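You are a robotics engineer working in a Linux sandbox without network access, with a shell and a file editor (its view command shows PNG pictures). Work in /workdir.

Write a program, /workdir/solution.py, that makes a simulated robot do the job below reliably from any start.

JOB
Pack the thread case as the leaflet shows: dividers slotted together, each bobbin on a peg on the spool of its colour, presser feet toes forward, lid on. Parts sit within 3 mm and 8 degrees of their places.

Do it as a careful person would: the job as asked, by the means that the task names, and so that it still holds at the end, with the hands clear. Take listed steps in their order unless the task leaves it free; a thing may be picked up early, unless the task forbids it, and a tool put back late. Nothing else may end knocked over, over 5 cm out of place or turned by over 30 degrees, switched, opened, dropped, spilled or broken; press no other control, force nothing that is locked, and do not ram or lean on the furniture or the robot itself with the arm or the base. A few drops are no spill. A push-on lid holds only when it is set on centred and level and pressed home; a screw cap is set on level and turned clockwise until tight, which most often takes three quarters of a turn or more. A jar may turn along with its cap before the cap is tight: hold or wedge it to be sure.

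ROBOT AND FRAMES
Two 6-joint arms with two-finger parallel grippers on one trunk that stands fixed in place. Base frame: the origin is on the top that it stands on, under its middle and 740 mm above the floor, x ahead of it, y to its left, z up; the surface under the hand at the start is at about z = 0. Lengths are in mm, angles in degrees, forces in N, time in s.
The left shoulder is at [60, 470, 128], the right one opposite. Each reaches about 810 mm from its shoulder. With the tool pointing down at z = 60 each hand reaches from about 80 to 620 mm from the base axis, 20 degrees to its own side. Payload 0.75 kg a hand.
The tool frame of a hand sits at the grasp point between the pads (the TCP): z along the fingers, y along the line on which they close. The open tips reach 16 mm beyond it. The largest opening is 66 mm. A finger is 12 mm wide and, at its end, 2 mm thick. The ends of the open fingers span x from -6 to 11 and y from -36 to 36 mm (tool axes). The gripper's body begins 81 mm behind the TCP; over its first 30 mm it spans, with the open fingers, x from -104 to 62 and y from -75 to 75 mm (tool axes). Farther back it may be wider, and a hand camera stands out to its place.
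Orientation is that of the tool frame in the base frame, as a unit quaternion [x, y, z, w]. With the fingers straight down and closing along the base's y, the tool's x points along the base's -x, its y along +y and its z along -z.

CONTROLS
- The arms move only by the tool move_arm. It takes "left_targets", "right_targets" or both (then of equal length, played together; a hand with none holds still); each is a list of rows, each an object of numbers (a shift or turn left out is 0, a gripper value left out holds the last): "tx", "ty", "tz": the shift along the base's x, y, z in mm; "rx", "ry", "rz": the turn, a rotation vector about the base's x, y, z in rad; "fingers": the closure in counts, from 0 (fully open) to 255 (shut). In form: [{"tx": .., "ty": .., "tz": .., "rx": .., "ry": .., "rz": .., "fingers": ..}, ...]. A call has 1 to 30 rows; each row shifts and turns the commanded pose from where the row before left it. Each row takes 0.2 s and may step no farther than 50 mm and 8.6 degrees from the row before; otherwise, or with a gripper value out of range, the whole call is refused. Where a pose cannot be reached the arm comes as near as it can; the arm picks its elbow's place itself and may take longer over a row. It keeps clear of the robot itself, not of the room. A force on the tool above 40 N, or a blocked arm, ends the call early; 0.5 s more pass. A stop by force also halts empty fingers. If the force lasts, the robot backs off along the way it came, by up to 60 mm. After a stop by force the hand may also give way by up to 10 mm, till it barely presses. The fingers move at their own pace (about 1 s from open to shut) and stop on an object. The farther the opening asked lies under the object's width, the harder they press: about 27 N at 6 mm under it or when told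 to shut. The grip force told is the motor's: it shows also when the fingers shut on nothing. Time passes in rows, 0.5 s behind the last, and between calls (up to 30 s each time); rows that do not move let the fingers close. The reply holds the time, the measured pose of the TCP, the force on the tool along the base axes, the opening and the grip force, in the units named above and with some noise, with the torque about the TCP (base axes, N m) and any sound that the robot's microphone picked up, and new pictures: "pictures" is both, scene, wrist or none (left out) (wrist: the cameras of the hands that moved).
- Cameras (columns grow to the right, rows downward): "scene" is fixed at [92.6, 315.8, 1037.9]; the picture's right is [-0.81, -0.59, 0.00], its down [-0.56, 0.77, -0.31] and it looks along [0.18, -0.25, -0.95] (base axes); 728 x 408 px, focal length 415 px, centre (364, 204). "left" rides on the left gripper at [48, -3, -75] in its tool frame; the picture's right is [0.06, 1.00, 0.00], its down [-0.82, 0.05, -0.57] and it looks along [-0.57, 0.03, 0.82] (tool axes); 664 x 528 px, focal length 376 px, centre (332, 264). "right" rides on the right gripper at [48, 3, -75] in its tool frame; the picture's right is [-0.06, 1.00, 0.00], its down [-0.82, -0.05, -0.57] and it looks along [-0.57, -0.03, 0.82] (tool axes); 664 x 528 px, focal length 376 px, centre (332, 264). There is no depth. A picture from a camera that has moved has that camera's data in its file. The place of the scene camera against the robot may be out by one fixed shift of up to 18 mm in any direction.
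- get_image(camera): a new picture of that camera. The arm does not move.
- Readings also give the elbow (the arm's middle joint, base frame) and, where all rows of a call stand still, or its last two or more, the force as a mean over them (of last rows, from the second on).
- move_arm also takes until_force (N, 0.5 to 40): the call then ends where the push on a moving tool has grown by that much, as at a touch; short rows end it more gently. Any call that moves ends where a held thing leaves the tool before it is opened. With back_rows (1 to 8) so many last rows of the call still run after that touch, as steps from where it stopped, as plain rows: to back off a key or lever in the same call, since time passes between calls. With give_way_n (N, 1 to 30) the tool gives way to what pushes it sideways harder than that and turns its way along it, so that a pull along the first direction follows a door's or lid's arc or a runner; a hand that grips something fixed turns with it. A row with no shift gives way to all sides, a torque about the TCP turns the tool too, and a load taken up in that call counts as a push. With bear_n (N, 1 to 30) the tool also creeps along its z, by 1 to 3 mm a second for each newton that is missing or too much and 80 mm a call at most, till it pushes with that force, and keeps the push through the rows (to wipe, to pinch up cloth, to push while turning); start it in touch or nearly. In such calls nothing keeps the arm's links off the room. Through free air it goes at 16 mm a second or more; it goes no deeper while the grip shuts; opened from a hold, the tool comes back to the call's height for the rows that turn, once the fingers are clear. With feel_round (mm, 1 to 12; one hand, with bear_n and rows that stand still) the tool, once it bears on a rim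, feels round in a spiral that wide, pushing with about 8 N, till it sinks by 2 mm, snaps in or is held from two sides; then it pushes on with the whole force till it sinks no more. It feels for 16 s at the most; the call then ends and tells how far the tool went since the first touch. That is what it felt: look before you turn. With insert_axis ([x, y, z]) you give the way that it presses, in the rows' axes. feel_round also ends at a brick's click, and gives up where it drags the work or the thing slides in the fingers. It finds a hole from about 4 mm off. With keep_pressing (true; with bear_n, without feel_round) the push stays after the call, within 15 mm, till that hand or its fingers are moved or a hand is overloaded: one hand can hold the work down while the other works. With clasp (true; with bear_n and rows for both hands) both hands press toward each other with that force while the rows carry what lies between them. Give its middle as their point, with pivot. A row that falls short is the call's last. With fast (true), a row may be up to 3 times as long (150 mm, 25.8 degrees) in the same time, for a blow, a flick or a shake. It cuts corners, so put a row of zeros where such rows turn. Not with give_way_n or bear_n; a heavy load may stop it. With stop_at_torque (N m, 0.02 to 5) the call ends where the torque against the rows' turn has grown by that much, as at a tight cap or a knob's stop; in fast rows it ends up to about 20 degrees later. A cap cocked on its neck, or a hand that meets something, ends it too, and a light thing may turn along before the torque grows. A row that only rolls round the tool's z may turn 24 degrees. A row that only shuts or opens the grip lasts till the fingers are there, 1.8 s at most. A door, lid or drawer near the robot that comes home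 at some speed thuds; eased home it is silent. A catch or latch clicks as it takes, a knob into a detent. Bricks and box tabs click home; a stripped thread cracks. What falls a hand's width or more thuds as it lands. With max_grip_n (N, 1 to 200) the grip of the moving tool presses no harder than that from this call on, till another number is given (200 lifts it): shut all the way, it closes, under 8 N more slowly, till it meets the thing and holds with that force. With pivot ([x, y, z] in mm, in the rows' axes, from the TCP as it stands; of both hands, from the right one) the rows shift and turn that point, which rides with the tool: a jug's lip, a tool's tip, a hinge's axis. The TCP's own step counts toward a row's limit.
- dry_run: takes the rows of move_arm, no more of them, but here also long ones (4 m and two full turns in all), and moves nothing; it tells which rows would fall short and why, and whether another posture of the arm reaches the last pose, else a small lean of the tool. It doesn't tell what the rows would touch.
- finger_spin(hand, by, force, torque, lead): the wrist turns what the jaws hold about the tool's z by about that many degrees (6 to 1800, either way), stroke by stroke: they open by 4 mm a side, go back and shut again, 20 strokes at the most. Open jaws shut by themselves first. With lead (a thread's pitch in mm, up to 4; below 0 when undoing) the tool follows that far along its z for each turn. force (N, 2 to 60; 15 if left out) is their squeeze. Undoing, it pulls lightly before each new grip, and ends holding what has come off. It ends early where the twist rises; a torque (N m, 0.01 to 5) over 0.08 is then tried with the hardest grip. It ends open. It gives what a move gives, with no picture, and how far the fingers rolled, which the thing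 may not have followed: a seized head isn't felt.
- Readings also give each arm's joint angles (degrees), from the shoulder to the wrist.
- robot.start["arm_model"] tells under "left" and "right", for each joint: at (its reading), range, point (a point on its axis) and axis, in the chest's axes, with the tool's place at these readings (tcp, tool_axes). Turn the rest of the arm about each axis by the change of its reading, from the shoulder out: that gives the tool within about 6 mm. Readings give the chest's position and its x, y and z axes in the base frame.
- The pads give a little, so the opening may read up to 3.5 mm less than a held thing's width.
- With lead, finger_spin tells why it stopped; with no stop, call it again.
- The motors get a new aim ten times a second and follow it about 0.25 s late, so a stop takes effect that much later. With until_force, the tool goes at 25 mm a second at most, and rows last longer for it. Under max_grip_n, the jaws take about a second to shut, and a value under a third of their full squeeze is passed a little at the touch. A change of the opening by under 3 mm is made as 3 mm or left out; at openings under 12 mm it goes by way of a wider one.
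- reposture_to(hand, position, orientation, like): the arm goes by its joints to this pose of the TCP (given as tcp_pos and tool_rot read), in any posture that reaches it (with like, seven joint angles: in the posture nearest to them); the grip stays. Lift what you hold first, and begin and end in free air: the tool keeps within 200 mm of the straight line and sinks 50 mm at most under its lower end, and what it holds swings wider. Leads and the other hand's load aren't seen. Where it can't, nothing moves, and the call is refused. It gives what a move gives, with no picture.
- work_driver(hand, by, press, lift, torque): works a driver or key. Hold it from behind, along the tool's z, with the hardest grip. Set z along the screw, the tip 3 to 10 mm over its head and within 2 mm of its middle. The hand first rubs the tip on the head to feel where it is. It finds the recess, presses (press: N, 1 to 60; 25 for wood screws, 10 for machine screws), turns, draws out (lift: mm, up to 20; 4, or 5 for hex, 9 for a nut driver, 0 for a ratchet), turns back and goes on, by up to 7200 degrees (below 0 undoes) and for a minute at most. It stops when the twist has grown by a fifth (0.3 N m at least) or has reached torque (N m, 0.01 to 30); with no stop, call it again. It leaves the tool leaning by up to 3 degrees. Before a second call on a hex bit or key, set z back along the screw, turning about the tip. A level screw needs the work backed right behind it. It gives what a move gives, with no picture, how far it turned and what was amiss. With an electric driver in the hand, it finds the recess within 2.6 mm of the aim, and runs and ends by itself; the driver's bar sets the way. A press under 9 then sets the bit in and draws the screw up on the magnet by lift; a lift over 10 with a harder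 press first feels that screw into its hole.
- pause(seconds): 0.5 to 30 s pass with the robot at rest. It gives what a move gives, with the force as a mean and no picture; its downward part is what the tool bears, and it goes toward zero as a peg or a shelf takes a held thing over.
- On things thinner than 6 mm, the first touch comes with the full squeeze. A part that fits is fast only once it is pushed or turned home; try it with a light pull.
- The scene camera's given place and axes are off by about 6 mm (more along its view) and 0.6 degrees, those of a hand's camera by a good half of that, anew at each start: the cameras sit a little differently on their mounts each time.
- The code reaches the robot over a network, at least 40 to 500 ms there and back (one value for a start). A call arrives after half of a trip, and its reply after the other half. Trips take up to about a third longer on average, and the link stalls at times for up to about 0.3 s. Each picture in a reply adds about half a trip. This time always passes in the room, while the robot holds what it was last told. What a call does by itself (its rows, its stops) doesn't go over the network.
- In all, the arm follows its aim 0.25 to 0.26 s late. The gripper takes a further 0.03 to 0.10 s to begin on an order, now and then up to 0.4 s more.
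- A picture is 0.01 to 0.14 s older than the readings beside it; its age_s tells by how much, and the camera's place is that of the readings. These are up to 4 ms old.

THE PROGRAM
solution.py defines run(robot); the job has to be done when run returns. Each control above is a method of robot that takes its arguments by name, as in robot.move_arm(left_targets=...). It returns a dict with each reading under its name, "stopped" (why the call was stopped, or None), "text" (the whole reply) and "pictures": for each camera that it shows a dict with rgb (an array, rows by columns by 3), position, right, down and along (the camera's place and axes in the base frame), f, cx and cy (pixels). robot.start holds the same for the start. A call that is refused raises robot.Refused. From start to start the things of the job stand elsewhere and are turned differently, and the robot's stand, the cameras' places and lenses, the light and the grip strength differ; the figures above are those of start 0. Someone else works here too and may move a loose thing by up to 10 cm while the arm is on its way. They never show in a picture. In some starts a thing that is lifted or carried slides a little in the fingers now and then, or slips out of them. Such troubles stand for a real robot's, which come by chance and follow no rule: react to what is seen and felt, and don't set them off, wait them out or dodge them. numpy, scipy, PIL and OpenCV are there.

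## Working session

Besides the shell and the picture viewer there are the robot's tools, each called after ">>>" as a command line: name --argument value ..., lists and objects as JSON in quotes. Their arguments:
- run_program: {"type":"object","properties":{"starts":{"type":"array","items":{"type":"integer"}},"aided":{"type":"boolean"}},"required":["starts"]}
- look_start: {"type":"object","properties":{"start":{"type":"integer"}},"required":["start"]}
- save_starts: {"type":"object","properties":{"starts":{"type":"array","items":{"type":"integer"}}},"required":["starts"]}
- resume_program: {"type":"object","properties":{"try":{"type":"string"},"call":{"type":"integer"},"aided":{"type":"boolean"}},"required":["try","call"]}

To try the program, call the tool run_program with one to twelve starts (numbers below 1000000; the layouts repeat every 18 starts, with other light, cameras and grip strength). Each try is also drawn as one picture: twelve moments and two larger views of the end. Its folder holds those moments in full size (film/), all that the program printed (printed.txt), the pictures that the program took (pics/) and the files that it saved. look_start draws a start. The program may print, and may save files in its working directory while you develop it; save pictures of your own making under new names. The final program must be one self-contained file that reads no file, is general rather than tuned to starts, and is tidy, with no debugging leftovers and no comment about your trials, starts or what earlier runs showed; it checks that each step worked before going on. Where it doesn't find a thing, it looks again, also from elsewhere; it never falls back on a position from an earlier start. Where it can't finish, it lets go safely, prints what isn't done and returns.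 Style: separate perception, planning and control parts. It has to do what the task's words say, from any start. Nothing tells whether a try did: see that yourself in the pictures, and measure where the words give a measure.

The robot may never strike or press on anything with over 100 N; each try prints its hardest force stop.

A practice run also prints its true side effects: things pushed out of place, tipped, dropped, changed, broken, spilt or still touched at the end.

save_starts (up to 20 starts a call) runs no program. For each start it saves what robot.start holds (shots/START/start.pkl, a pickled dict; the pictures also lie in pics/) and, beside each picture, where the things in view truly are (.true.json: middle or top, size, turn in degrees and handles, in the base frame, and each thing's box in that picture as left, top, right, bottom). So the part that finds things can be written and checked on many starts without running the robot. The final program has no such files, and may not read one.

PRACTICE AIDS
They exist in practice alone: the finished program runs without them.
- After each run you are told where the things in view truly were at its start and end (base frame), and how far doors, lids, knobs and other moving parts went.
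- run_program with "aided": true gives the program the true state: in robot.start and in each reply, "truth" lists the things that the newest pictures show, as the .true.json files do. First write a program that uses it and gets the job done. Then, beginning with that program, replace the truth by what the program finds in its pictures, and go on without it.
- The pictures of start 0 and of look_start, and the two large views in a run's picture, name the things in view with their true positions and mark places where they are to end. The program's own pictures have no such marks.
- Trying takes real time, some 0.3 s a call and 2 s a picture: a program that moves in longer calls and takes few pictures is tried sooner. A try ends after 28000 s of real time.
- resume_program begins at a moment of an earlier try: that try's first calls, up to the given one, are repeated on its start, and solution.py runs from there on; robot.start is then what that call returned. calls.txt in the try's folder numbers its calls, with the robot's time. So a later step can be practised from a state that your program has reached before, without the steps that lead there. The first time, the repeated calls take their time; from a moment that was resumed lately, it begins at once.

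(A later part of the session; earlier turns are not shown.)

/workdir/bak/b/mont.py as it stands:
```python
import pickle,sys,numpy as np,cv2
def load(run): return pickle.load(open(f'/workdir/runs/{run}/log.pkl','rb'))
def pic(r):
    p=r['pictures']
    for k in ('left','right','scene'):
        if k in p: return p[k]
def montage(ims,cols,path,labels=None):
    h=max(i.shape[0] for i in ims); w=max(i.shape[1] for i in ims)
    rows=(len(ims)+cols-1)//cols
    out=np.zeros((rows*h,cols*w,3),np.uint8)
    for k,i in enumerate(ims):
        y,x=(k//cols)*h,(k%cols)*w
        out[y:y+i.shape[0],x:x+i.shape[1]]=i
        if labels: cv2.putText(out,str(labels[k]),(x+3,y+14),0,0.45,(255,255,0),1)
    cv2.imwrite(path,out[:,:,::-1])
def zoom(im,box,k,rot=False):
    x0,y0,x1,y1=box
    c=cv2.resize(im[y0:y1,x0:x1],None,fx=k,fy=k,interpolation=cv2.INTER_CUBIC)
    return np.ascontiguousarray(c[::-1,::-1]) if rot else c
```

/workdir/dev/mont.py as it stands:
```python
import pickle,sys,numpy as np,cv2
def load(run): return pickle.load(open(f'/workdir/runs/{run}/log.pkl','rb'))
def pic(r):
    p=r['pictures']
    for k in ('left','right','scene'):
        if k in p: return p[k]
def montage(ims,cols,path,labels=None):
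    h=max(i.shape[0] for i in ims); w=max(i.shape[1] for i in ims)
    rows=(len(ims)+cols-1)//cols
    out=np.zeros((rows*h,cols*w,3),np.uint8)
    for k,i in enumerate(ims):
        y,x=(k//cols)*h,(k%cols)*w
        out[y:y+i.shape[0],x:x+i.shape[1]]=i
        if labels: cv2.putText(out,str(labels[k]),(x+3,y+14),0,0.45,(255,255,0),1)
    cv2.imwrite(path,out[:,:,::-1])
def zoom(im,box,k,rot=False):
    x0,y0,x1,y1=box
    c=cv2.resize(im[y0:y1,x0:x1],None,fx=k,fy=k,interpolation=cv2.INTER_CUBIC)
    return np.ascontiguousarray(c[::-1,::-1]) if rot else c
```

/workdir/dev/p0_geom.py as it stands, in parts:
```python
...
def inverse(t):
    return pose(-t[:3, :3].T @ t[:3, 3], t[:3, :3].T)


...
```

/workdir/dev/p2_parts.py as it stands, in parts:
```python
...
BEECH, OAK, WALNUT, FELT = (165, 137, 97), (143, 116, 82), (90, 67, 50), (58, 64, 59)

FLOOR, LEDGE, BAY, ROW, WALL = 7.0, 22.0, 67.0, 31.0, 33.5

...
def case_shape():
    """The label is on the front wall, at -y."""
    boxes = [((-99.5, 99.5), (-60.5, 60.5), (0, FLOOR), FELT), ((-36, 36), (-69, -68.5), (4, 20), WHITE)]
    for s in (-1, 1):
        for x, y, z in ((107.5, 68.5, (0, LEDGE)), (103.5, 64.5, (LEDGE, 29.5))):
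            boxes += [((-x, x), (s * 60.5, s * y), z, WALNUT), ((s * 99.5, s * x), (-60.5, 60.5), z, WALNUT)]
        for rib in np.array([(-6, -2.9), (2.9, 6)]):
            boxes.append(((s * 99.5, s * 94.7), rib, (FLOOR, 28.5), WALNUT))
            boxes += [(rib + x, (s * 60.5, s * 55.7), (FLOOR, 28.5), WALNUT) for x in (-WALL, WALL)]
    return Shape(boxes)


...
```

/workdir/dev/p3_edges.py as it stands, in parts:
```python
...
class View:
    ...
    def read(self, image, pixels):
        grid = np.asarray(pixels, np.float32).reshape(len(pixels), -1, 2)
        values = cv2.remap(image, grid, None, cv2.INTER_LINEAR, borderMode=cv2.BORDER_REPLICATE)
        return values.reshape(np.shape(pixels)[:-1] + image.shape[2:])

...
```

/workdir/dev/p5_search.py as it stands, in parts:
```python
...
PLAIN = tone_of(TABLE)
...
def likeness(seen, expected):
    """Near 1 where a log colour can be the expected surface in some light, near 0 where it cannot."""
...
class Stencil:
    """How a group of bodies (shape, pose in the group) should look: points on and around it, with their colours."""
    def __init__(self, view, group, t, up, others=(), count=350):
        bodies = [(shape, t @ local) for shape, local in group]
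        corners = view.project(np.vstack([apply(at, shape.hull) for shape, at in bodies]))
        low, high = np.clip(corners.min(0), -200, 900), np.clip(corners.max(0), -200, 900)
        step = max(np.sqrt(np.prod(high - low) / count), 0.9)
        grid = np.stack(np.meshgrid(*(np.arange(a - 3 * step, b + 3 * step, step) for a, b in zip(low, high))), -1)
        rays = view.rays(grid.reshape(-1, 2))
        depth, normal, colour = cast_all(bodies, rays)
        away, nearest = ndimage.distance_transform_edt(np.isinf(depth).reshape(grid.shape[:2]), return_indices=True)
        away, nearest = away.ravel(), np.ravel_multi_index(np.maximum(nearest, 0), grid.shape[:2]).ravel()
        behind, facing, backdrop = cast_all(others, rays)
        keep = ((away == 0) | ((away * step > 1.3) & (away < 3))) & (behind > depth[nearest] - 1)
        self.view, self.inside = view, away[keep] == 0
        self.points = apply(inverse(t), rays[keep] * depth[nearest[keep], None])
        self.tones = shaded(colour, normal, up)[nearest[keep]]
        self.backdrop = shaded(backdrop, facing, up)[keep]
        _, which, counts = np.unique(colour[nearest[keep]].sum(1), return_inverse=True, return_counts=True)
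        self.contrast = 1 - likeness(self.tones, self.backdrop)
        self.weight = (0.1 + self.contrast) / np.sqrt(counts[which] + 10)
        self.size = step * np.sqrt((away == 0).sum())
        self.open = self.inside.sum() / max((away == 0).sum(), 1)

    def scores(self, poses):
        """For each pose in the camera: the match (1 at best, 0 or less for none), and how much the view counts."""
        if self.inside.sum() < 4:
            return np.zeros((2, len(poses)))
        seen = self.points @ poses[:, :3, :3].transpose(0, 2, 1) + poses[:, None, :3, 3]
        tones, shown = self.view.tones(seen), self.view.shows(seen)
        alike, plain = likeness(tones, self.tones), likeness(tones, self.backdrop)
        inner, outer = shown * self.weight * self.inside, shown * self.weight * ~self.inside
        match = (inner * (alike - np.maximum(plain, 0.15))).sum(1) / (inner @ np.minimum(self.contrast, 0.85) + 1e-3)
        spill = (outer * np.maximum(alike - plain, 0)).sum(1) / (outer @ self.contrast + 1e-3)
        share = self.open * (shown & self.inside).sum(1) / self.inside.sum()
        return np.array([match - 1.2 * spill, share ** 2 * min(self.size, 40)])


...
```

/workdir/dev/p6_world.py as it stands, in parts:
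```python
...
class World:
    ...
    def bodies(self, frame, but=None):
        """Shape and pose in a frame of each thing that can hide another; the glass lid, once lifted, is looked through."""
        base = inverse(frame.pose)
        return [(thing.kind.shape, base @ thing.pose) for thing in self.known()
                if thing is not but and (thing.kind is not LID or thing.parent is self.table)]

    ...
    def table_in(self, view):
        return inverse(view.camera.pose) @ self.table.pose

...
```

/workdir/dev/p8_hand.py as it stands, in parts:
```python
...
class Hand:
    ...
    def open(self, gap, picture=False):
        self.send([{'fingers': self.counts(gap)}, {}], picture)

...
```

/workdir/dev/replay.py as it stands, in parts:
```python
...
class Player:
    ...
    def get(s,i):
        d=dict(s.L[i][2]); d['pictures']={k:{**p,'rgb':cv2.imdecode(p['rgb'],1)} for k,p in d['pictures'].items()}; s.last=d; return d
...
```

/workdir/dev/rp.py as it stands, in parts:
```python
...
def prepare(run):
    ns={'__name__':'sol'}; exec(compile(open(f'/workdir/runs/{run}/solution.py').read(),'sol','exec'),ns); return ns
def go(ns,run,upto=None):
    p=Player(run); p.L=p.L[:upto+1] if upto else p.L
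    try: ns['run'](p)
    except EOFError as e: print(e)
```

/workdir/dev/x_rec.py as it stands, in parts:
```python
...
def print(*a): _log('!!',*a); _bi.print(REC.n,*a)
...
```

```bash
cd /workdir/dev && cat p9_job.py x_rec.py build.py show.py rp.py core.py
```

```text
# ============================================================================
# Control: looking round
# ============================================================================

class Scout:
    """Takes the cameras to where things can be seen. One arm works at a time, while the other is parked."""

    def __init__(self, robot, world, planner):
        self.robot, self.world, self.planner, self.parked = robot, world, planner, set()

    def park(self, hand):
        if hand not in self.parked:
            hand.follow(self.planner.route(hand, heading((250, 560 * hand.sign, 280), 25 * hand.sign, 0), hand.gap))
            self.parked.add(hand)

    def look(self, hand, goal):
        """Takes a hand to a pose, open unless it holds something, and gives the view from there."""
        self.park(next(other for other in self.world.hands if other is not hand))
        self.parked.discard(hand)
        gap = None if hand.held else WIDEST
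        hand.follow(self.planner.route(hand, goal, gap or hand.gap), gap, picture=True)
        return self.world.hand_view(hand)

    def look_at(self, point, distance, wish=lambda tools: 0, hands=None):
        """A view of a point, by the hand that has the easiest way."""
        ways = [(*self.planner.vantage(hand, point, distance, wish), hand) for hand in hands or self.world.hands]
        cost, goal, hand = min(ways, key=lambda way: way[0] + 1.5 * (way[2] in self.parked))
        if not np.isfinite(cost):
            raise Setback('no hand has a view of that spot')
        return self.look(hand, goal)

    def look_from(self, thing, way, distance, hands=None):
        """A view of a thing, from a side given in its own axes if that can be."""
        way = thing.pose[:3, :3] @ way
        return self.look_at(thing.pose[:3, 3], distance, lambda tools: 3 * (tools[:, :3, 2] - tools[:, :3, 0]) @ way, hands)

    def overhead(self):
        for hand in self.world.hands:
            self.park(hand)
        return self.world.overhead_view(self.robot.get_image(camera='scene')['pictures']['scene'])

    def sweep(self, hand, across=235):
        """Views along the hand's half of the table."""
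        poses = [heading((x, across * hand.sign, 327), 0, pitch) for x, pitch in ((440, 12), (380, 0), (220, 0), (60, 0))]
        return [self.world.kept(self.look(hand, hand.linkage.pulled_in(goal))) for goal in poses]

    def outlooks(self, spot):
        """More and more views to search in, beginning where a thing was last seen."""
        yield []
        if spot is not None:
            yield [self.world.kept(self.look_at(spot, 330))]
        yield [self.overhead()]
        for across in (235, 90):
            for hand in self.world.hands:
                yield self.sweep(hand, across)

    def confirm(self, thing):
        """Takes a close look at a doubtful sighting."""
        world, spot = self.world, apply(thing.pose, thing.kind.shape.middle)
        try:
            view = self.look_at(spot, 150 + 1.3 * thing.kind.shape.radius)
            thing.lost = True
            if world.find(thing, [view], world.CONFIRMED, spot[:2]):
                return True
        except Setback:
            thing.lost = True
        world.false_leads.append((thing.kind, spot[:2]))
        return False

    def locate(self, thing, views=()):
        """Finds a lost thing, in the given views or else in new ones."""
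        new = []
        try:
            for more in self.outlooks(None if thing.parent is None or views else thing.pose[:3, 3] * (1, 1, 0)):
                new += more
                for _ in range(3 if views or new else 0):
                    if not self.world.find(thing, [*views, *new]):
                        break
                    if self.confirm(thing):
                        return
            raise Setback(f'the {thing.name} is not to be found')
        finally:
            self.world.discard(new)
            self.world.false_leads.clear()


# ============================================================================
# Control: picking parts up and putting them down
# ============================================================================

class Handler:
    """Moves parts, with a look before and after each step."""

    def __init__(self, world, planner, scout):
        self.world, self.planner, self.scout = world, planner, scout

    def watch(self, view, thing, needed=True):
        """Measures what a thing rests on, then the thing itself."""
        if isinstance(thing, Thing):
            self.watch(view, thing.parent, False)
            seen = self.world.measure(view, thing, loose=True)
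            if seen is False or needed and not seen:
                thing.lost = True
                raise Setback(f'the {thing.name} is not where it was')

    def clear_above(self, thing, grasp):
        """The tool pose of a grasp, raised till the fingertips are just over the part."""
        tool = thing.pose @ grasp
        tips = apply(tool, [(-5, 0, 16), (5, 0, 16)])[:, 2].min()
        return raised(tool, apply(thing.pose, thing.kind.shape.hull)[:, 2].max() - tips + 8)

    def pick(self, thing, hold):
        hand, grasp, width = hold.hand, hold.grasp, hold.grip.width
        opening = min(width + thing.kind.spread, WIDEST)
        self.watch(self.scout.look(hand, self.planner.lookout(hand, thing.pose @ grasp)), thing)
        hand.glide(self.clear_above(thing, grasp), 25, gap=opening, picture=True)
        self.watch(self.world.hand_view(hand), thing)
        hand.glide(thing.pose @ grasp)
        hand.settle(thing.pose @ grasp, BITE[None], 1.1)
        hand.shut(thing.kind.force)
        if not width - 4.5 < hand.gap < width + 2.5 or hand.gap < 0.8:
            hand.open(opening)
            raise Setback(f'the fingers did not close well on the {thing.name}')
        self.world.jostled(thing.parent)
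        self.world.take_up(hand, thing, grasp)
        hand.glide(raised(hand.tool.pose, 30), 8, free=False)

    def watch_both(self, view, hand, place):
        """Measures the held part and its place in one picture."""
        if self.world.measure(view, hand.held, loose=True) is False:
            raise Setback(f'the {hand.held.name} does not sit in the fingers as it should')
        self.watch(view, place.parent, False)
        for landmark in self.world.known():
            if landmark.handled and landmark.kind in (LONG_DIVIDER, SHORT_DIVIDER) and landmark.rides_on_table():
                self.world.belief.loosen(landmark, (0.2, 0.2, 0, 0.4, 0, 0.1))
                self.world.measure(view, landmark)

    def lower(self, hand, place, goal):
        """Lines the held part up over its place and lets it down; goal(height) is the tool pose for that.

        At each lip that the part has to pass, it is wiggled if it catches. A divider gives way unfelt, so it always is.
        """
        thing, depth = hand.held, place.depth
        sole = apply(thing.local, thing.kind.sole)

        def off():
            return apply(hand.tool.pose - goal(0), sole).mean(0)

        def passes(lip, width):
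            if thing.kind not in (LONG_DIVIDER, SHORT_DIVIDER) or lip < depth:
                hand.glide(goal(lip - 7), 4, free=False)
            if off()[2] > lip - 4:
                hand.wiggle(goal(0) @ thing.local, lip - 3, lip - 7, width)
            return off()[2] < lip - 4

        for width in (1.8, 2.6):
            hand.glide(goal(depth + 3))
            hand.settle(goal(depth + 3), sole, 1.0)
            if all(passes(lip, width) for lip in place.lips):
                hand.glide(goal(-2.5), 5, free=False)
                if off()[2] < 2.2 and np.linalg.norm(off()[:2]) < 1.2 + depth / 10:
                    return
        hand.glide(goal(depth + 8), free=False)
        self.world.jostled(place.parent)
        self.world.jostled(thing)
        raise Setback(f'the {thing.name} does not go home')

    def put(self, hand, place):
        thing = hand.held
        seat = place.local @ self.planner.turn_at(hand, place)[1]

        def goal(height):
            return raised(place.parent.pose @ seat @ inverse(thing.local), height)

        self.watch_both(self.scout.look(hand, goal(place.hover)), hand, place)
        hand.glide(goal(place.depth + 7), picture=True)
        self.watch_both(self.world.hand_view(hand), hand, place)
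        self.lower(hand, place, goal)
        grasp = inverse(thing.local)
        hand.open(max(hand.gap + 6, 13))
        hand.held = None
        self.world.set(thing, place.parent, seat, 1, 2)
        self.world.jostled(place.parent)
        hand.glide(raised(hand.tool.pose, (self.clear_above(thing, grasp) - hand.tool.pose)[2, 3]), 8)
        self.watch(self.scout.look(hand, self.planner.lookout(hand, thing.pose @ grasp)), thing)

    def recover(self):
        """After a setback: notes a part that has left the fingers, and gets each hand into free air."""
        for hand in self.world.hands:
            if hand in self.scout.parked:
                continue
            thing = hand.held
            if thing:
                hand.shut(thing.kind.force)
                if hand.gap < max(0.8, min(grip.width for grip in thing.kind.grips) - 4.5):
                    hand.held = None
                    self.world.belief.attach(thing, self.world.table)
                    thing.lost = True
            if hand.tool.pose[2, 3] < 130:
                hand.glide(hand.linkage.pulled_in(raised(hand.tool.pose, 35)), free=False)


# ============================================================================
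# The job
# ============================================================================

class Job:
    """Finds the kit, then packs it step by step as the leaflet shows."""

    ATTEMPTS = 7
    SHIFT, TURN = 2.2, 5

    def __init__(self, robot):
        belief = Belief()
        self.hands = [Hand(robot, side, belief) for side in ('left', 'right')]
        self.world = World(belief, self.hands)
        self.planner = Planner(self.world)
        self.scout = Scout(robot, self.world, self.planner)
        self.handler = Handler(self.world, self.planner, self.scout)
        self.case, self.lid, self.leaflet = Thing('case', CASE), Thing('lid', LID), Thing('leaflet', LEAFLET)
        self.block = Thing('foot block', BLOCK)
        self.cans = [Thing('oil bottle', OIL), Thing('pin tin', TIN)]
        self.dividers = [Thing('long divider', LONG_DIVIDER)] + [Thing('short divider', SHORT_DIVIDER) for _ in range(2)]
        self.pegs = [Thing('peg', PEG) for _ in range(3)]
        self.spools, self.bobbins, self.feet = ([Thing(f'{colour} {name}', kind) for colour, kind in kinds.items()]
                                                for name, kinds in (('spool', SPOOLS), ('bobbin', BOBBINS), ('foot', FEET)))
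        self.holders = [Thing('rack', RACK), Thing('peg strip', PEG_STRIP), Thing('bobbin strip', BOBBIN_STRIP)]
        self.places = {}

    def survey(self):
        world, scout, case = self.world, self.scout, self.case
        views = [scout.overhead()]
        world.find_leaflet(self.leaflet, views)
        if world.find(case, views) < world.SURE:
            case.lost = True
            scout.locate(case, views)
        for hand in self.hands:
            for distance, way in ((340, (0, -hand.sign, 0)), (300, (-1, 0, 0)), (280, (0, hand.sign, 0))):
                view = scout.look_from(case, way, distance, [hand])
                world.measure(view, case)
                views.append(world.kept(view))
            views += scout.sweep(hand)
        world.face_case(case, views)
        world.find_leaflet(self.leaflet, views)
        things = [*self.spools, self.block, *self.cans, *self.holders, self.lid, *self.dividers, *self.bobbins, *self.pegs, *self.feet]
        for thing in [thing for thing in things if world.find(thing, views) < world.SURE]:
            if thing.lost or not scout.confirm(thing):
                scout.locate(thing, views)
        world.discard(views)

    def steps(self):
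        """The leaflet's steps: parts that are alike, and their places as parent and pose."""
        case, columns = self.case, (-1, 0, 1)
        yield self.dividers[:1], [(case, standing(0, 0, FLOOR))]
        yield self.dividers[1:], [(case, standing(x, 0, FLOOR, 90)) for x in (-WALL, WALL)]
        for spool, column in zip(self.spools, columns):
            yield [spool], [(case, standing(column * BAY, ROW, FLOOR))]
        yield self.pegs, [(spool, standing(0, 0, 41.9)) for spool in self.spools]
        for bobbin, spool in zip(self.bobbins, self.spools):
            yield [bobbin], [(next(peg for peg in self.pegs if self.places[peg].parent is spool), standing(0, 0, 24.3))]
        yield [self.block], [(case, standing(0, -28.5, FLOOR))]
        for can, column in zip(self.cans, (-1, 1)):
            yield [can], [(case, standing(column * BAY, -ROW, FLOOR))]
        front = standing(0, 0, 0, 180 * round(yaw_of(self.block.local) / 180))
        for foot, column in zip(self.feet, columns):
            yield [foot], [(self.block, front @ standing(column * 19, 0, 28.3))]
        yield [self.lid], [(case, standing(0, 0, LEDGE))]

    def in_place(self, thing):
        if thing not in self.places or thing not in self.world.known() or not thing.rides_on_table():
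            return False
        off, shape = inverse(self.places[thing].pose) @ thing.pose, thing.kind.shape
        turn = tilt_of(off) if shape.round else min(np.linalg.norm(step_of(off @ turn)[3:]) for turn in thing.kind.turns)
        return np.linalg.norm(apply(off - np.eye(4), (0, 0, shape.middle[2]))) < self.SHIFT and turn < self.TURN

    def advance(self, thing, place):
        """One go at taking a part to its place, or to a stopover on the way."""
        for lost in [other for other in self.world.things if other.lost]:
            self.scout.locate(lost)
        if self.in_place(thing):
            return
        hand = next((hand for hand in self.hands if hand.held is thing), None)
        if hand is None:
            hold = self.planner.transfer(thing, place)
            hand, place = hold.hand, hold.place
            self.handler.pick(thing, hold)
        self.handler.put(hand, place)

    def bring(self, thing, place):
        self.places[thing] = place
        for _ in range(self.ATTEMPTS):
            try:
                self.advance(thing, place)
            except Setback as setback:
                print(setback)
                self.handler.recover()
            if self.in_place(thing):
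                return
        raise Setback(f'the {thing.name} could not be put in its place')

    def pack(self):
        for things, spots in self.steps():
            places = [Place(*spot, things[0].kind.lips) for spot in spots]
            things = [thing for thing in things if not self.in_place(thing)]
            places = [place for place in places if not any(self.in_place(thing) and np.allclose(place.pose, taken.pose) for thing, taken in self.places.items())]
            while things:
                costs = np.array([[self.planner.direct(thing, place, self.hands).cost if len(things) > 1 else 0
                                   for place in places] for thing in things])
                hardest = costs.min(1).argmax()
                self.bring(things.pop(hardest), places.pop(costs[hardest].argmin()))

    def run(self):
        self.survey()
        self.pack()
        for hand in self.hands:
            self.scout.park(hand)


def run(robot):
    Job(robot).run()
# ---- development only: records every reply and logs the steps, so that a try can be replayed offline
import pickle as _pk, traceback as _tb, time as _time, re as _re, builtins as _bi
np.set_printoptions(suppress=True,linewidth=200,precision=1)
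class _Rec:
    def __init__(s,robot):
        s.r=robot; s.start=robot.start; s.Refused=robot.Refused; s.live=type(robot).__name__!='Player'; s.n=0; s.pics=0
        s.log=open('log.txt' if s.live else '/tmp/replay_log.txt','w'); s.f=None; s.ovl=s.live and open('ovl.pkl','wb'); s.put('start',{},robot.start)
    def put(s,name,kw,rep):
        s.last=rep; s.pics+=bool(rep.get('pictures'))
        if not s.live: return
        if s.n%100==0: s.f=open('rec%02d.pkl'%(s.n//100),'wb')
        d=dict(rep); d['pictures']={k:{**p,'rgb':cv2.imencode('.png',np.ascontiguousarray(p['rgb']),[cv2.IMWRITE_PNG_COMPRESSION,1])[1]} for k,p in (rep.get('pictures') or {}).items()}
        _pk.dump((name,kw,d),s.f); s.f.flush()
    def __getattr__(s,name):
        f=getattr(s.r,name)
        def call(**kw):
            rep=f(**kw); s.n+=1; s.put(name,kw,rep)
            if rep.get('stopped'): _log('STOPPED',rep['stopped'])
            for l in rep['text'].splitlines():
                if _re.search('sound|heard|thud|click',l) and not _re.search(': *none',l,_re.I): _log('SOUND',l[:150])
            return rep
        return call
def _log(*a): _bi.print(REC.n,*a,file=REC.log,flush=True)
def print(*a): _log('!!',*a); _bi.print(REC.n,*a)
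def _f(v): return '['+' '.join('%.1f'%x for x in v)+']'
def _wrap(cls,name,after=None,before=None):
    f=getattr(cls,name)
    def g(self,*a,**k):
        b=before(self,*a,**k) if before else None
        r=f(self,*a,**k)
        if after: after(self,r,b,*a,**k)
        return r
    setattr(cls,name,g)
def _m0(W,v,th,*a,**k): W.last=None; W.vote=''; return W.belief.guess(v.camera,th)[0]
def _m1(W,r,b,v,th,loose=False):
    if loose or th.kind is CASE:
        d=inverse(b)@W.belief.guess(v.camera,th)[0]; l=W.last
        _log('   m',th.name,r,'%.2f %.2f w%.0f%s%s'%(l[0],l[1],l[2],(' SHIFT '+W.vote)*bool(l[3]),' far%.2f'%l[4] if l[4] else '') if l else '-',_f(step_of(d)) if r else '')
        t=inverse(v.camera.pose)@th.pose; P=visible_edges(v,th.kind.shape,t,W.bodies(v.camera,th),W.table_in(v)[:3,2],600)[0]
        if REC.live: _pk.dump((REC.n,th.name,v.project(apply(t,P)).astype('f4'),v.project(apply(t,th.kind.shape.hull)).astype('f4')),REC.ovl); REC.ovl.flush()
_wrap(World,'measure',_m1,_m0)
def _truth(th):
    nm={'case':'thread case','peg':'bobbin peg'}.get(th.name,th.name.replace(' foot',' presser foot') if th.name.endswith('foot') else th.name)
    c=[np.array(t['centre']) for t in REC.last.get('truth') or [] if t['name']==nm]; m=apply(th.pose,th.kind.shape.middle)
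    return min((x-m for x in c),key=np.linalg.norm) if c else None
def _wb(H,r,b,v,hand,pl):
    if isinstance(pl.parent,Thing):
        a,c=_truth(hand.held),_truth(pl.parent)
        if a is not None and c is not None: _log('   true-est',_f(a-c))
_wrap(Handler,'watch_both',_wb)
_wrap(Hand,'wiggle',lambda h,r,b,seat,top,bottom,w:_log('   wiggle miss',_f((h.held.pose-raised(seat,bottom))[:3,3]),'F',_f(REC.last[h.side+'_ft_force'])))
def _named():
    d={k:v for k,v in globals().items() if isinstance(v,Kind) or isinstance(v,type) and v.__module__==Kind.__module__}
    for n in ('SPOOLS','BOBBINS','FEET'): d.update({n+c:k for c,k in globals()[n].items()})
    d['robot']=REC; return d
def _save(J,th,pl):
    ids={id(v):k for k,v in _named().items()}
    class P(_pk.Pickler):
        def persistent_id(s,o): return ids.get(id(o))
    J.world.found=None
    for h in J.hands: h.picture=None
    _log('BRING',th.name,'clock',REC.last.get('clock'),'cpu %d real %d'%(_time.process_time(),_time.time()-_T0))
    if REC.live:
        with open('ck%03d.pkl'%REC.n,'wb') as f: P(f).dump(J)
def _load(path):
    d=_named()
    class U(_pk.Unpickler):
        def persistent_load(s,k): return d[k]
    return U(open(path,'rb')).load()
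_wrap(Job,'bring',None,_save)
_RESUME=None; _T0=_time.time()
_wrap(World,'find',lambda W,r,b,th,views,*a,**k:_log('find',th.name,len(views),'%.2f'%r,[(round(float(s.score),2),*s.pose[:2,3].round().astype(int).tolist(),round(tilt_of(s.pose))) for s in W.found[:1 if r>.75 else 3]]))
_wrap(Handler,'pick',lambda H,r,b,th,h:_log(' picked gap %.1f'%h.hand.gap,_f(step_of(h.grasp@th.local))),
      lambda H,th,h:_log('PICK',th.name,h.hand.side,'cost %.1f'%h.cost,_f(th.pose[:3,3]),'grip',_f(h.grip.point),h.grip.axis,'lean %.0f'%(180-tilt_of(th.pose@h.grasp)),'to',getattr(h.place.parent,'name','table')))
_wrap(Handler,'put',lambda H,r,th,hand,pl:_log(' put off',_f(np.r_[(inverse(pl.pose)@th.pose)[:3,3],tilt_of(inverse(pl.pose)@th.pose),wrap(yaw_of(inverse(pl.pose)@th.pose),360/len(th.kind.turns))])),lambda H,hand,pl:hand.held)
def _g1(h,r,b,goal,*a,**k):
    if k.get('free') is False: _log('   g miss',_f((h.tool.pose-goal)[:3,3]),'F',_f(REC.last[h.side+'_ft_force']))
_wrap(Hand,'glide',_g1)
_wrap(Hand,'settle',lambda h,r,n,goal,P,w:_log('   settle',REC.n-n,*[_f(x) for x in apply(h.tool.pose-goal,P)]),lambda h,*a:REC.n)
def run(robot):
    global REC,JOB
    REC=_Rec(robot)
    try:
        if _RESUME: JOB=_load(_RESUME); Job.survey=lambda s:None
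        else: JOB=Job(REC)
        JOB.run()
    except EOFError: raise
    except Exception: print(' | '.join(l.strip() for l in _tb.format_exc().splitlines() if l.strip(' ^~'))[-330:])
    print('pics',REC.pics,'cpu %.0f'%_time.process_time(),'real %d'%(_time.time()-_T0))
# usage: build.py [tail ...]  -> writes ../solution.py (parts + optional dev tails)
import glob,sys
src=''.join(open(f).read() for f in sorted(glob.glob('/workdir/dev/p[0-9]_*.py')))
for t in sys.argv[1:2]: src+='\n\n'+open(f'/workdir/dev/{t}.py').read()
if len(sys.argv)>2: src+='_RESUME=%r\n'%('/workdir/runs/%s/ck%03d.pkl'%(sys.argv[2],int(sys.argv[3])))
compile(src,'solution.py','exec')
open('/workdir/solution.py','w').write(src); print(len(src.splitlines()),'lines')
# show.py RUN scale n[:name] ...  : pictures of those calls with the fitted edges (name: zoom on that thing)
from replay import *
run=sys.argv[1]; k=float(sys.argv[2]); p=Player(run); O=[]; f=open(f'/workdir/runs/{run}/ovl.pkl','rb'); ims=[]
try:
    while 1: O.append(pickle.load(f))
except EOFError: pass
for a in sys.argv[3:]:
    n,_,name=a.partition(':'); n=int(n); d=p.get(n); im=(255*(pic(d)['rgb']/255.)**.75).astype(np.uint8); mine=[o for o in O if o[0]==n]
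    box=np.array([0,0,im.shape[1],im.shape[0]],float); kk=k
    if name:
        h=[o[3] for o in mine if name in o[1]][0]; c=(h.min(0)+h.max(0))/2; r=np.ptp(h,axis=0).max()*.9; box=np.r_[c-r*1.26,c+r*1.26]; box[1],box[3]=c[1]-r,c[1]+r; kk=k*528/(2*r)
    im=cv2.warpAffine(im,np.array([[kk,0,-box[0]*kk],[0,kk,-box[1]*kk]],float),(int((box[2]-box[0])*kk),int((box[3]-box[1])*kk)),flags=cv2.INTER_CUBIC if kk>1 else cv2.INTER_LINEAR)
    for i,o in enumerate(mine):
        for q in (o[2]-box[:2])*kk: cv2.circle(im,(int(q[0]*16),int(q[1]*16)),8,[(0,255,255),(255,255,0),(255,0,255),(0,255,0)][i%4],-1,cv2.LINE_AA,4)
    ims.append(im if 'scene' in d['pictures'] else np.ascontiguousarray(im[::-1,::-1]))
montage(ims,min(len(ims),max(1,int(2000/(664*k)))),'/workdir/v/a.png',sys.argv[3:])
# replays a run with its own solution.py:  ns=prepare(run); ns['_wrap'](...); go(ns,run,upto)
from replay import *
def prepare(run):
    ns={'__name__':'sol'}; exec(compile(open(f'/workdir/runs/{run}/solution.py').read(),'sol','exec'),ns); return ns
def go(ns,run,upto=None):
    p=Player(run); p.L=p.L[:upto+1] if upto else p.L
    try: ns['run'](p)
    except EOFError as e: print(e)
# dev loader: executes the parts in order into this namespace
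import glob,os
for _f in sorted(glob.glob('/workdir/dev/p[0-9]_*.py')):
    exec(compile(open(_f).read(),_f,'exec'))
```

```bash
cd /workdir/dev && cat replay.py; ls ../runs; tail -40 ../runs/015_start40/log.txt | cut -c1-150; python show.py 015_start40 1 131 131:peg
```

```text
from core import *
import pickle,time,sys
from mont import *
np.set_printoptions(suppress=True,linewidth=200,precision=2)
RUNS=('007_start0','008_start1','008_start3','008_start6','008_start10','008_start11','008_start13')
class Fake: pass
def setup(run):
    st,LOG,MV=load(run); r=Fake(); r.start=st; B=Belief(); H={s:Hand(r,s,B) for s in ('left','right')}; W=World(B,list(H.values()))
    for h in H.values(): B.moved(h.tool,h.tool.angles(pose((250,h.sign*560,280),spin(2,h.sign*25)@spin(1,180))))
    return W,H,LOG
def hview(W,H,e):
    h=H[e['side']]; W.belief.moved(h.tool,e['q']); h.gap=e['gap']; h.picture=e['picture']
    return W.kept(W.hand_view(h))
def overlay(W,v,things=None,k=1,box=None):
    im=(255*(np.clip(v.rgb,0,255)/255)**.8).astype(np.uint8); pts=[]
    for th in things or W.known():
        t=inverse(v.camera.pose)@th.pose
        if v.shows(apply(t,th.kind.shape.hull)).any():
            P,*_=visible_edges(v,th.kind.shape,t,W.bodies(v.camera,th),W.table_in(v)[:3,2],most=700); pts.append(v.project(apply(t,P)))
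    if box=='auto':
        th=things[0]; m=apply(inverse(v.camera.pose)@th.pose,th.kind.shape.middle); c=v.project(m); h=th.kind.shape.radius/m[2]*v.f*1.2; k=k/(2*h); box=(c[0]-h,c[1]-h,c[0]+h,c[1]+h)
    if box is None: box=(0,0,im.shape[1],im.shape[0])
    M=np.array([[k,0,-box[0]*k],[0,k,-box[1]*k]],float)
    im=cv2.warpAffine(im,M,(int(round((box[2]-box[0])*k)),int(round((box[3]-box[1])*k))),flags=cv2.INTER_CUBIC)
    for p in (np.vstack(pts+[np.zeros((0,2))])-box[:2])*k: cv2.circle(im,(int(p[0]*16),int(p[1]*16)),8,(0,255,255),-1,cv2.LINE_AA,4)
    return im if v.camera is W.overhead else np.ascontiguousarray(im[::-1,::-1])
KINDS={'thread case':CASE,'long divider':LONG_DIVIDER,'short divider':SHORT_DIVIDER,'bobbin peg':PEG,'foot block':BLOCK,'oil bottle':OIL,'pin tin':TIN,
 **{c+' spool':k for c,k in SPOOLS.items()},**{c+' bobbin':k for c,k in BOBBINS.items()},**{c+' presser foot':k for c,k in FEET.items()}}
class Player:
    Refused=RuntimeError
    def __init__(s,run):
        s.L=[]
        for name in sorted(glob.glob(f'/workdir/runs/{run}/rec*.pkl')):
            f=open(name,'rb')
            try:
                while 1: s.L.append(pickle.load(f))
            except EOFError: pass
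        s.n=0; s.start=s.get(0)
    def get(s,i):
        d=dict(s.L[i][2]); d['pictures']={k:{**p,'rgb':cv2.imdecode(p['rgb'],1)} for k,p in d['pictures'].items()}; s.last=d; return d
    def __getattr__(s,name):
        if name.startswith('_'): raise AttributeError(name)
        def call(**kw):
            s.n+=1
            if s.n>=len(s.L) or s.L[s.n][0]!=name: raise EOFError(f'replay diverged at {s.n} {name}')
            return s.get(s.n)
        return call
SURVEYS=[f'011_start{n}' for n in (18,19,21,23,28,29,30,31)]
002_start1
003_start0
004_start0
005_start0
006_start0
006_start4
007_start0
008_start1
008_start10
008_start11
008_start13
008_start14
008_start16
008_start3
008_start5
008_start6
008_start7
009_start3
010_start3
011_start18
011_start19
011_start21
011_start23
011_start28
011_start29
011_start30
011_start31
012_start36
012_start37
013_start36
014_start36
014_start37
015_start37
015_start38
015_start40
015_start42
135    m peg False 0.36 -0.15 w31 
135 !! the peg does not sit in the fingers as it should
137    g miss [0.5 -1.1 -0.8] F [0.2 0.5 -5.5]
138    m peg True 0.40 0.12 w31 [-0.0 0.0 0.0 -0.0 0.0 -0.0]
138    m case True 0.40 0.62 w3 [-0.1 0.2 -0.1 0.0 -0.0 -0.0]
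138    m red spool True 0.34 0.67 w25 [0.1 0.1 0.7 -0.0 0.0 -0.0]
138    true-est [0.2 0.2 2.3]
139    m peg False 0.36 -0.07 w31 
139 !! the peg does not sit in the fingers as it should
141    g miss [0.3 -1.7 -1.9] F [-0.3 0.6 -6.1]
142    m peg True 0.39 0.11 w31 [-0.0 -0.0 0.0 -0.0 0.0 0.0]
142    m case True 0.38 0.56 w3 [0.5 2.2 2.8 0.4 -0.0 -0.1]
142    m red spool True 0.33 0.64 w23 SHIFT 0.13>0.33 v0.24 [0.2 -3.0 -1.8 -1.3 -0.1 0.0]
142    true-est [0.0 -0.5 3.8]
143    m peg False 0.33 -0.11 w31 
143 !! the peg does not sit in the fingers as it should
145    g miss [0.2 -0.7 -1.3] F [-0.7 0.0 -5.8]
146    m peg True 0.38 0.13 w31 [-0.0 0.0 -0.0 0.0 0.0 0.0]
146    m case True 0.50 0.59 w3 [-0.7 -1.1 -1.6 -0.2 0.1 0.0]
146    m red spool True 0.35 0.67 w26 SHIFT 0.25>0.35 v0.14 [-0.3 2.7 4.0 1.0 0.2 -0.0]
146    true-est [0.6 0.3 4.5]
147    m peg False 0.36 -0.11 w31 
147 !! the peg does not sit in the fingers as it should
149    g miss [-0.0 -1.7 -1.9] F [0.6 0.1 -5.2]
150    m peg True 0.41 0.13 w31 [-0.0 0.0 0.0 0.0 0.0 -0.0]
150    m case True 0.38 0.52 w3 [0.6 1.5 2.4 0.3 -0.1 -0.0]
150    m red spool True 0.36 0.67 w25 [0.1 -1.4 -1.5 -0.2 -0.0 0.1]
150    true-est [1.1 0.6 6.1]
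151    m peg False 0.36 -0.08 w31 
151 !! the peg does not sit in the fingers as it should
153    g miss [0.5 0.3 1.0] F [-0.1 -0.2 -6.0]
154    m peg True 0.40 0.14 w31 [-0.0 0.0 0.0 -0.0 0.0 -0.0]
154    m case True 0.38 0.56 w3 [0.7 1.1 1.5 0.2 -0.0 -0.1]
154    m red spool True 0.36 0.68 w25 [0.1 -0.8 -0.6 -0.1 -0.1 0.1]
154    true-est [0.7 0.3 5.3]
155    m peg False 0.35 -0.07 w31 
155 !! the peg does not sit in the fingers as it should
157    g miss [0.5 -0.7 -2.1] F [0.0 0.6 -5.7]
157 !! "solution.py", line 1959, in pack | self.bring(things.pop(hardest), places.pop(costs[hardest].argmin())) | File "solution.py", line 2001, in g 
157 !! pics 75 cpu 109 real 702
```

View /workdir/v/a.png

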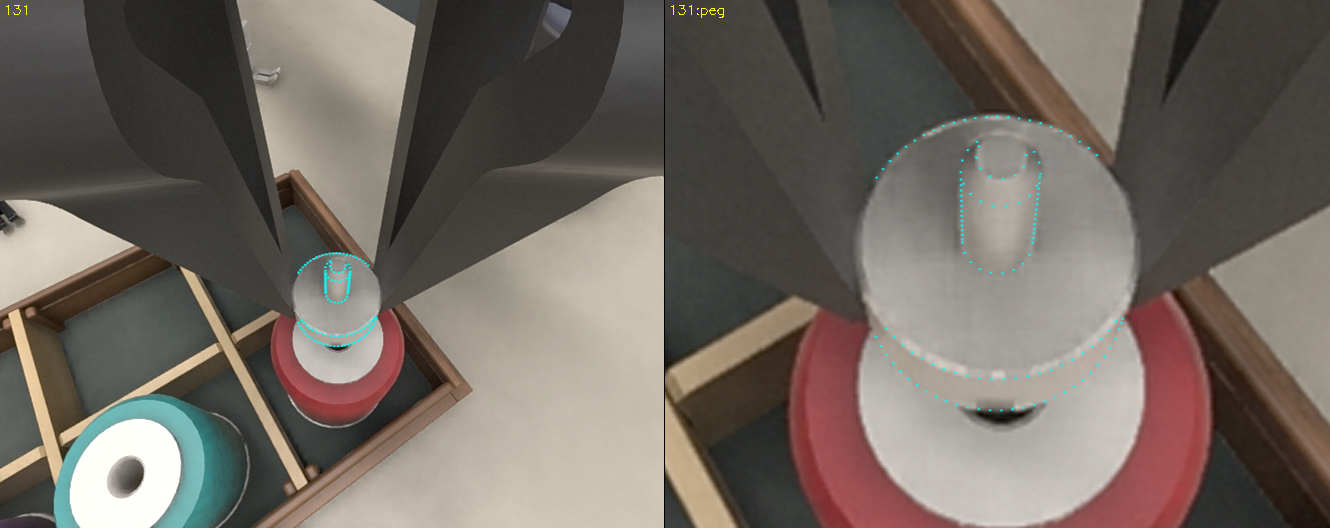

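```bash
cd /workdir/dev && grep -n "find" ../runs/015_start37/log.txt | cut -c1-170 | sed -n 15,30p;  grep -n "find" ../runs/015_start38/log.txt | cut -c1-170 | sed -n 1,30p | grep -E "tin|foot"; python - <<'E'
from replay import *
ims=[]
for run,n in (('015_start37',23),('015_start38',21),('015_start42',180)):
    d=Player(run).get(n); ims.append(np.ascontiguousarray(pic(d)['rgb'][::-1,::-1]))
montage(ims,3,'/workdir/v/a.png',['37','38','42'])
E
```

```text
22:20 find red bobbin 15 0.99 [(0.99, 156, 104, 0)]
23:20 find teal bobbin 15 0.75 [(0.75, 174, 218, 0)]
24:20 find purple bobbin 15 0.78 [(0.78, 165, 161, 0)]
25:20 find peg 15 0.92 [(0.92, 385, 139, 0)]
26:20 find peg 15 0.87 [(0.87, 504, 106, 0)]
27:20 find peg 15 0.79 [(0.79, 284, -253, 0)]
28:20 find gold foot 15 0.79 [(0.79, 208, -254, 0)]
29:20 find white foot 15 0.70 [(0.7, 619, -252, 119), (0.66, 308, -351, 0), (0.35, 584, -578, 119)]
30:20 find black foot 15 0.78 [(0.78, 413, -48, 0)]
31:21 find lid 1 1.43 [(1.43, 473, -334, 0)]
32:22 find white foot 1 0.00 []
33:22 find white foot 15 0.68 [(0.68, 308, -351, 0), (0.56, 672, -256, 119), (0.39, 580, -603, 0)]
34:23 find white foot 1 0.00 [(0.45, 309, -350, 0)]
35:23 find white foot 15 0.57 [(0.57, 669, -256, 119), (0.41, 579, -602, 0), (0.35, 586, -578, 119)]
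36:24 find white foot 1 0.00 []
37:24 find white foot 15 0.55 [(0.55, 558, -249, 101), (0.41, 580, -603, 0), (0.34, 719, -258, 119)]
12:20 find foot block 15 1.23 [(1.23, 257, -349, 0)]
14:20 find pin tin 15 0.71 [(0.71, 263, -243, 0)]
28:20 find gold foot 15 0.81 [(0.81, 138, -231, 0)]
29:20 find white foot 15 0.51 [(0.51, 350, -409, 0), (0.31, 427, -588, 119), (0.28, 525, -553, 0)]
30:20 find black foot 15 0.87 [(0.87, 141, -32, 0)]
31:21 find pin tin 1 0.00 [(0.47, 264, -240, 0)]
32:21 find pin tin 15 0.00 []
33:23 find pin tin 16 0.00 []
34:27 find pin tin 20 0.00 []
35:32 find pin tin 24 0.00 []
36:37 find pin tin 28 0.00 []
37:42 find pin tin 32 0.00 []
```

View /workdir/v/a.png

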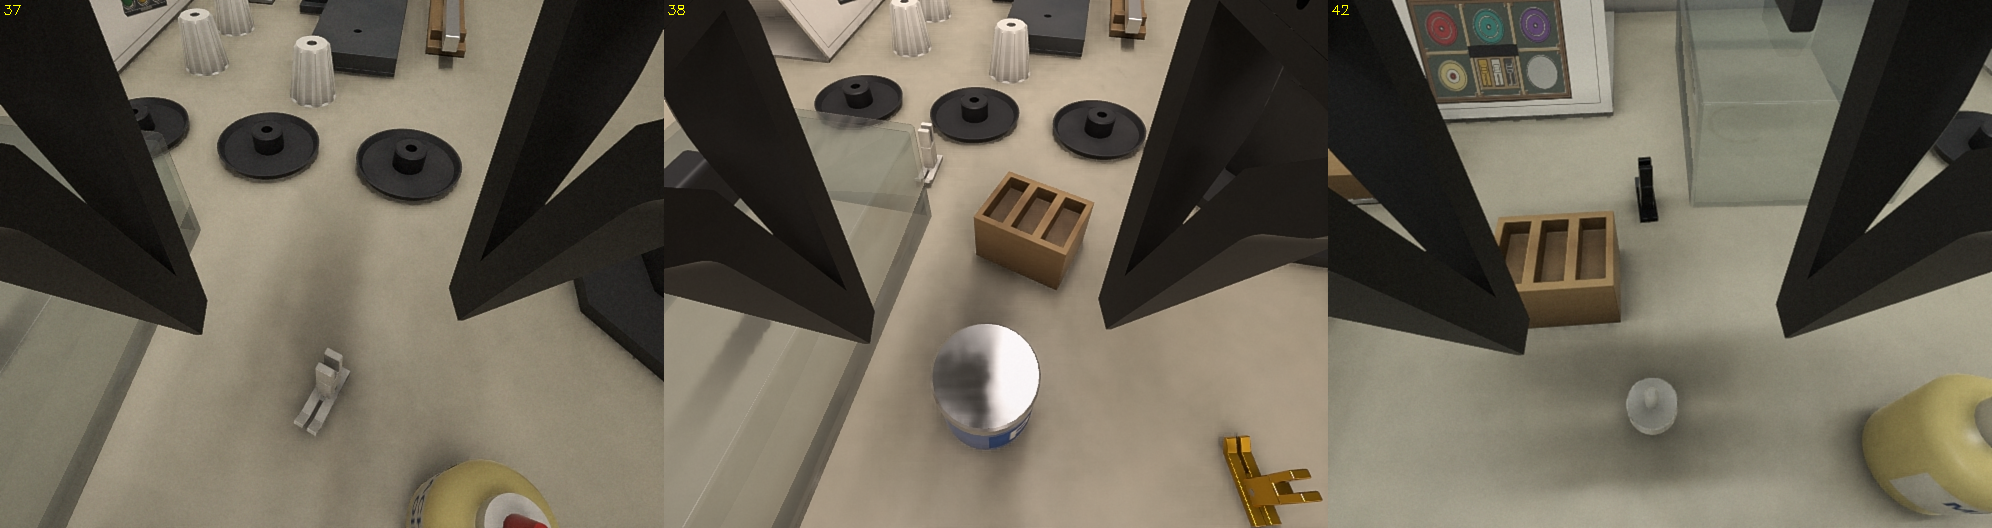

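```bash
cd /workdir/dev && cat > ed.py <<'E'
def sub(f,a,b,n=1):
    s=open(f).read(); assert s.count(a)>=1,(f,a); assert n==0 or s.count(a)==n,(f,a,s.count(a)); open(f,'w').write(s.replace(a,b))
E
python - <<'E'
from ed import *
sub('p5_search.py','''        self.open = self.inside.sum() / max((away == 0).sum(), 1)

''','''        self.open = self.inside.sum() / max((away == 0).sum(), 1)
        self.near = np.linalg.norm(t[:3, 3]) < 300

    def shadow(self, tones, shown):
        """How much the gripper's shadow dims the surroundings."""
        dimming = (tones - self.backdrop).mean(2)
        trust = likeness(tones - np.clip(dimming, -0.5, 0)[..., None], self.backdrop) * np.exp(2 * (self.backdrop - PLAIN).mean(1))
        trust *= shown & ~self.inside
        return np.clip((trust * dimming).sum(1) / (trust.sum(1) + 3), -0.6, 0)

''')
sub('p5_search.py','''        alike, plain = likeness(tones, self.tones), likeness(tones, self.backdrop)
''','''        if self.near:
            tones = tones - self.shadow(tones, shown)[:, None, None]
        alike, plain = likeness(tones, self.tones), likeness(tones, self.backdrop)
''')
sub('p2_parts.py','FLOOR, LEDGE, BAY, ROW, WALL = 7.0,','FLOOR, LEDGE, BAY, ROW, WALL = 6.0,')
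sub('p2_parts.py','(0, FLOOR), FELT)','(0, FLOOR + 1), FELT)')
E
cat > t21.py <<'E'
# replays a run with its own code, and compares colour scores of the present Stencil at each measure
from rp import *
import core
run=sys.argv[1]; ns=prepare(run); out={}
def m1(W,r,b,v,th,loose=False):
    if not loose or r is None: return
    t=inverse(v.camera.pose)@th.pose; up=W.table_in(v)[:3,2]; O=W.bodies(v.camera,th)
    s=core.Stencil(v,[(th.kind.shape,np.eye(4))],t,up,O,900); new=s.scores(t[None])[0,0]
    out.setdefault(th.name.split()[-1],[]).append('%d:%.0f/%.0f>%.0f'%(ns['REC'].n,100*W.last[0],100*W.last[1],100*new))
ns['_wrap'](ns['World'],'measure',m1); ns['print']=lambda *a:None
go(ns,run)
for k in ('peg','spool'): print(run,k,*out.get(k,[])[:22])
E
cat par.sh; (python t21.py 015_start40 & python t21.py 015_start42; wait) 2>&1 | tail -8
```

```text
#!/bin/bash
# par.sh script a b : runs script with two argument lists in parallel
export OMP_NUM_THREADS=1 OPENBLAS_NUM_THREADS=1
python $1 $2 > /tmp/o1 2>&1 &
python $1 $3 > /tmp/o2 2>&1; wait; cat /tmp/o1 /tmp/o2
015_start40 peg 124:56/18>71 125:50/11>71 130:38/7>37 131:35/-8>37 134:38/12>37 135:36/-15>37 138:40/12>38 139:36/-7>37 142:39/11>38 143:33/-11>35 146:38/13>35 147:36/-11>36 150:41/13>36 151:36/-8>39 154:40/14>35 155:35/-7>39
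015_start40 spool 83:45/52>55 84:41/53>64 88:28/17>46 89:32/28>63 95:31/42>52 97:41/31>61 98:34/27>46 103:28/18>30 104:30/15>32 109:32/41>66 111:47/28>51 112:41/25>36 116:28/21>29 117:30/3>21 122:32/32>68 130:32/65>46 134:32/65>43 138:34/67>41 142:33/64>44 146:35/67>45 150:36/67>42 154:36/68>43
015_start42 peg 161:58/58>85 162:50/55>69 168:46/6>32 169:45/-3>31 178:54/54>59 180:46/-29>18 234:45/-21>59 286:46/-21>48
015_start42 spool 116:43/64>59 117:39/60>60 122:30/57>63 123:29/53>67 131:30/64>57 132:47/45>60 133:44/42>58 137:37/49>71 138:36/51>60 143:31/68>20 145:47/23>41 146:42/13>29 150:30/29>34 151:32/22>33 159:37/56>56 168:32/60>34 169:38/57>39 178:30/48>25
```

```bash
cd /workdir/dev && python show.py 015_start40 .95 117 "122:purple" "130:spool"
```

```text
(no output)
```

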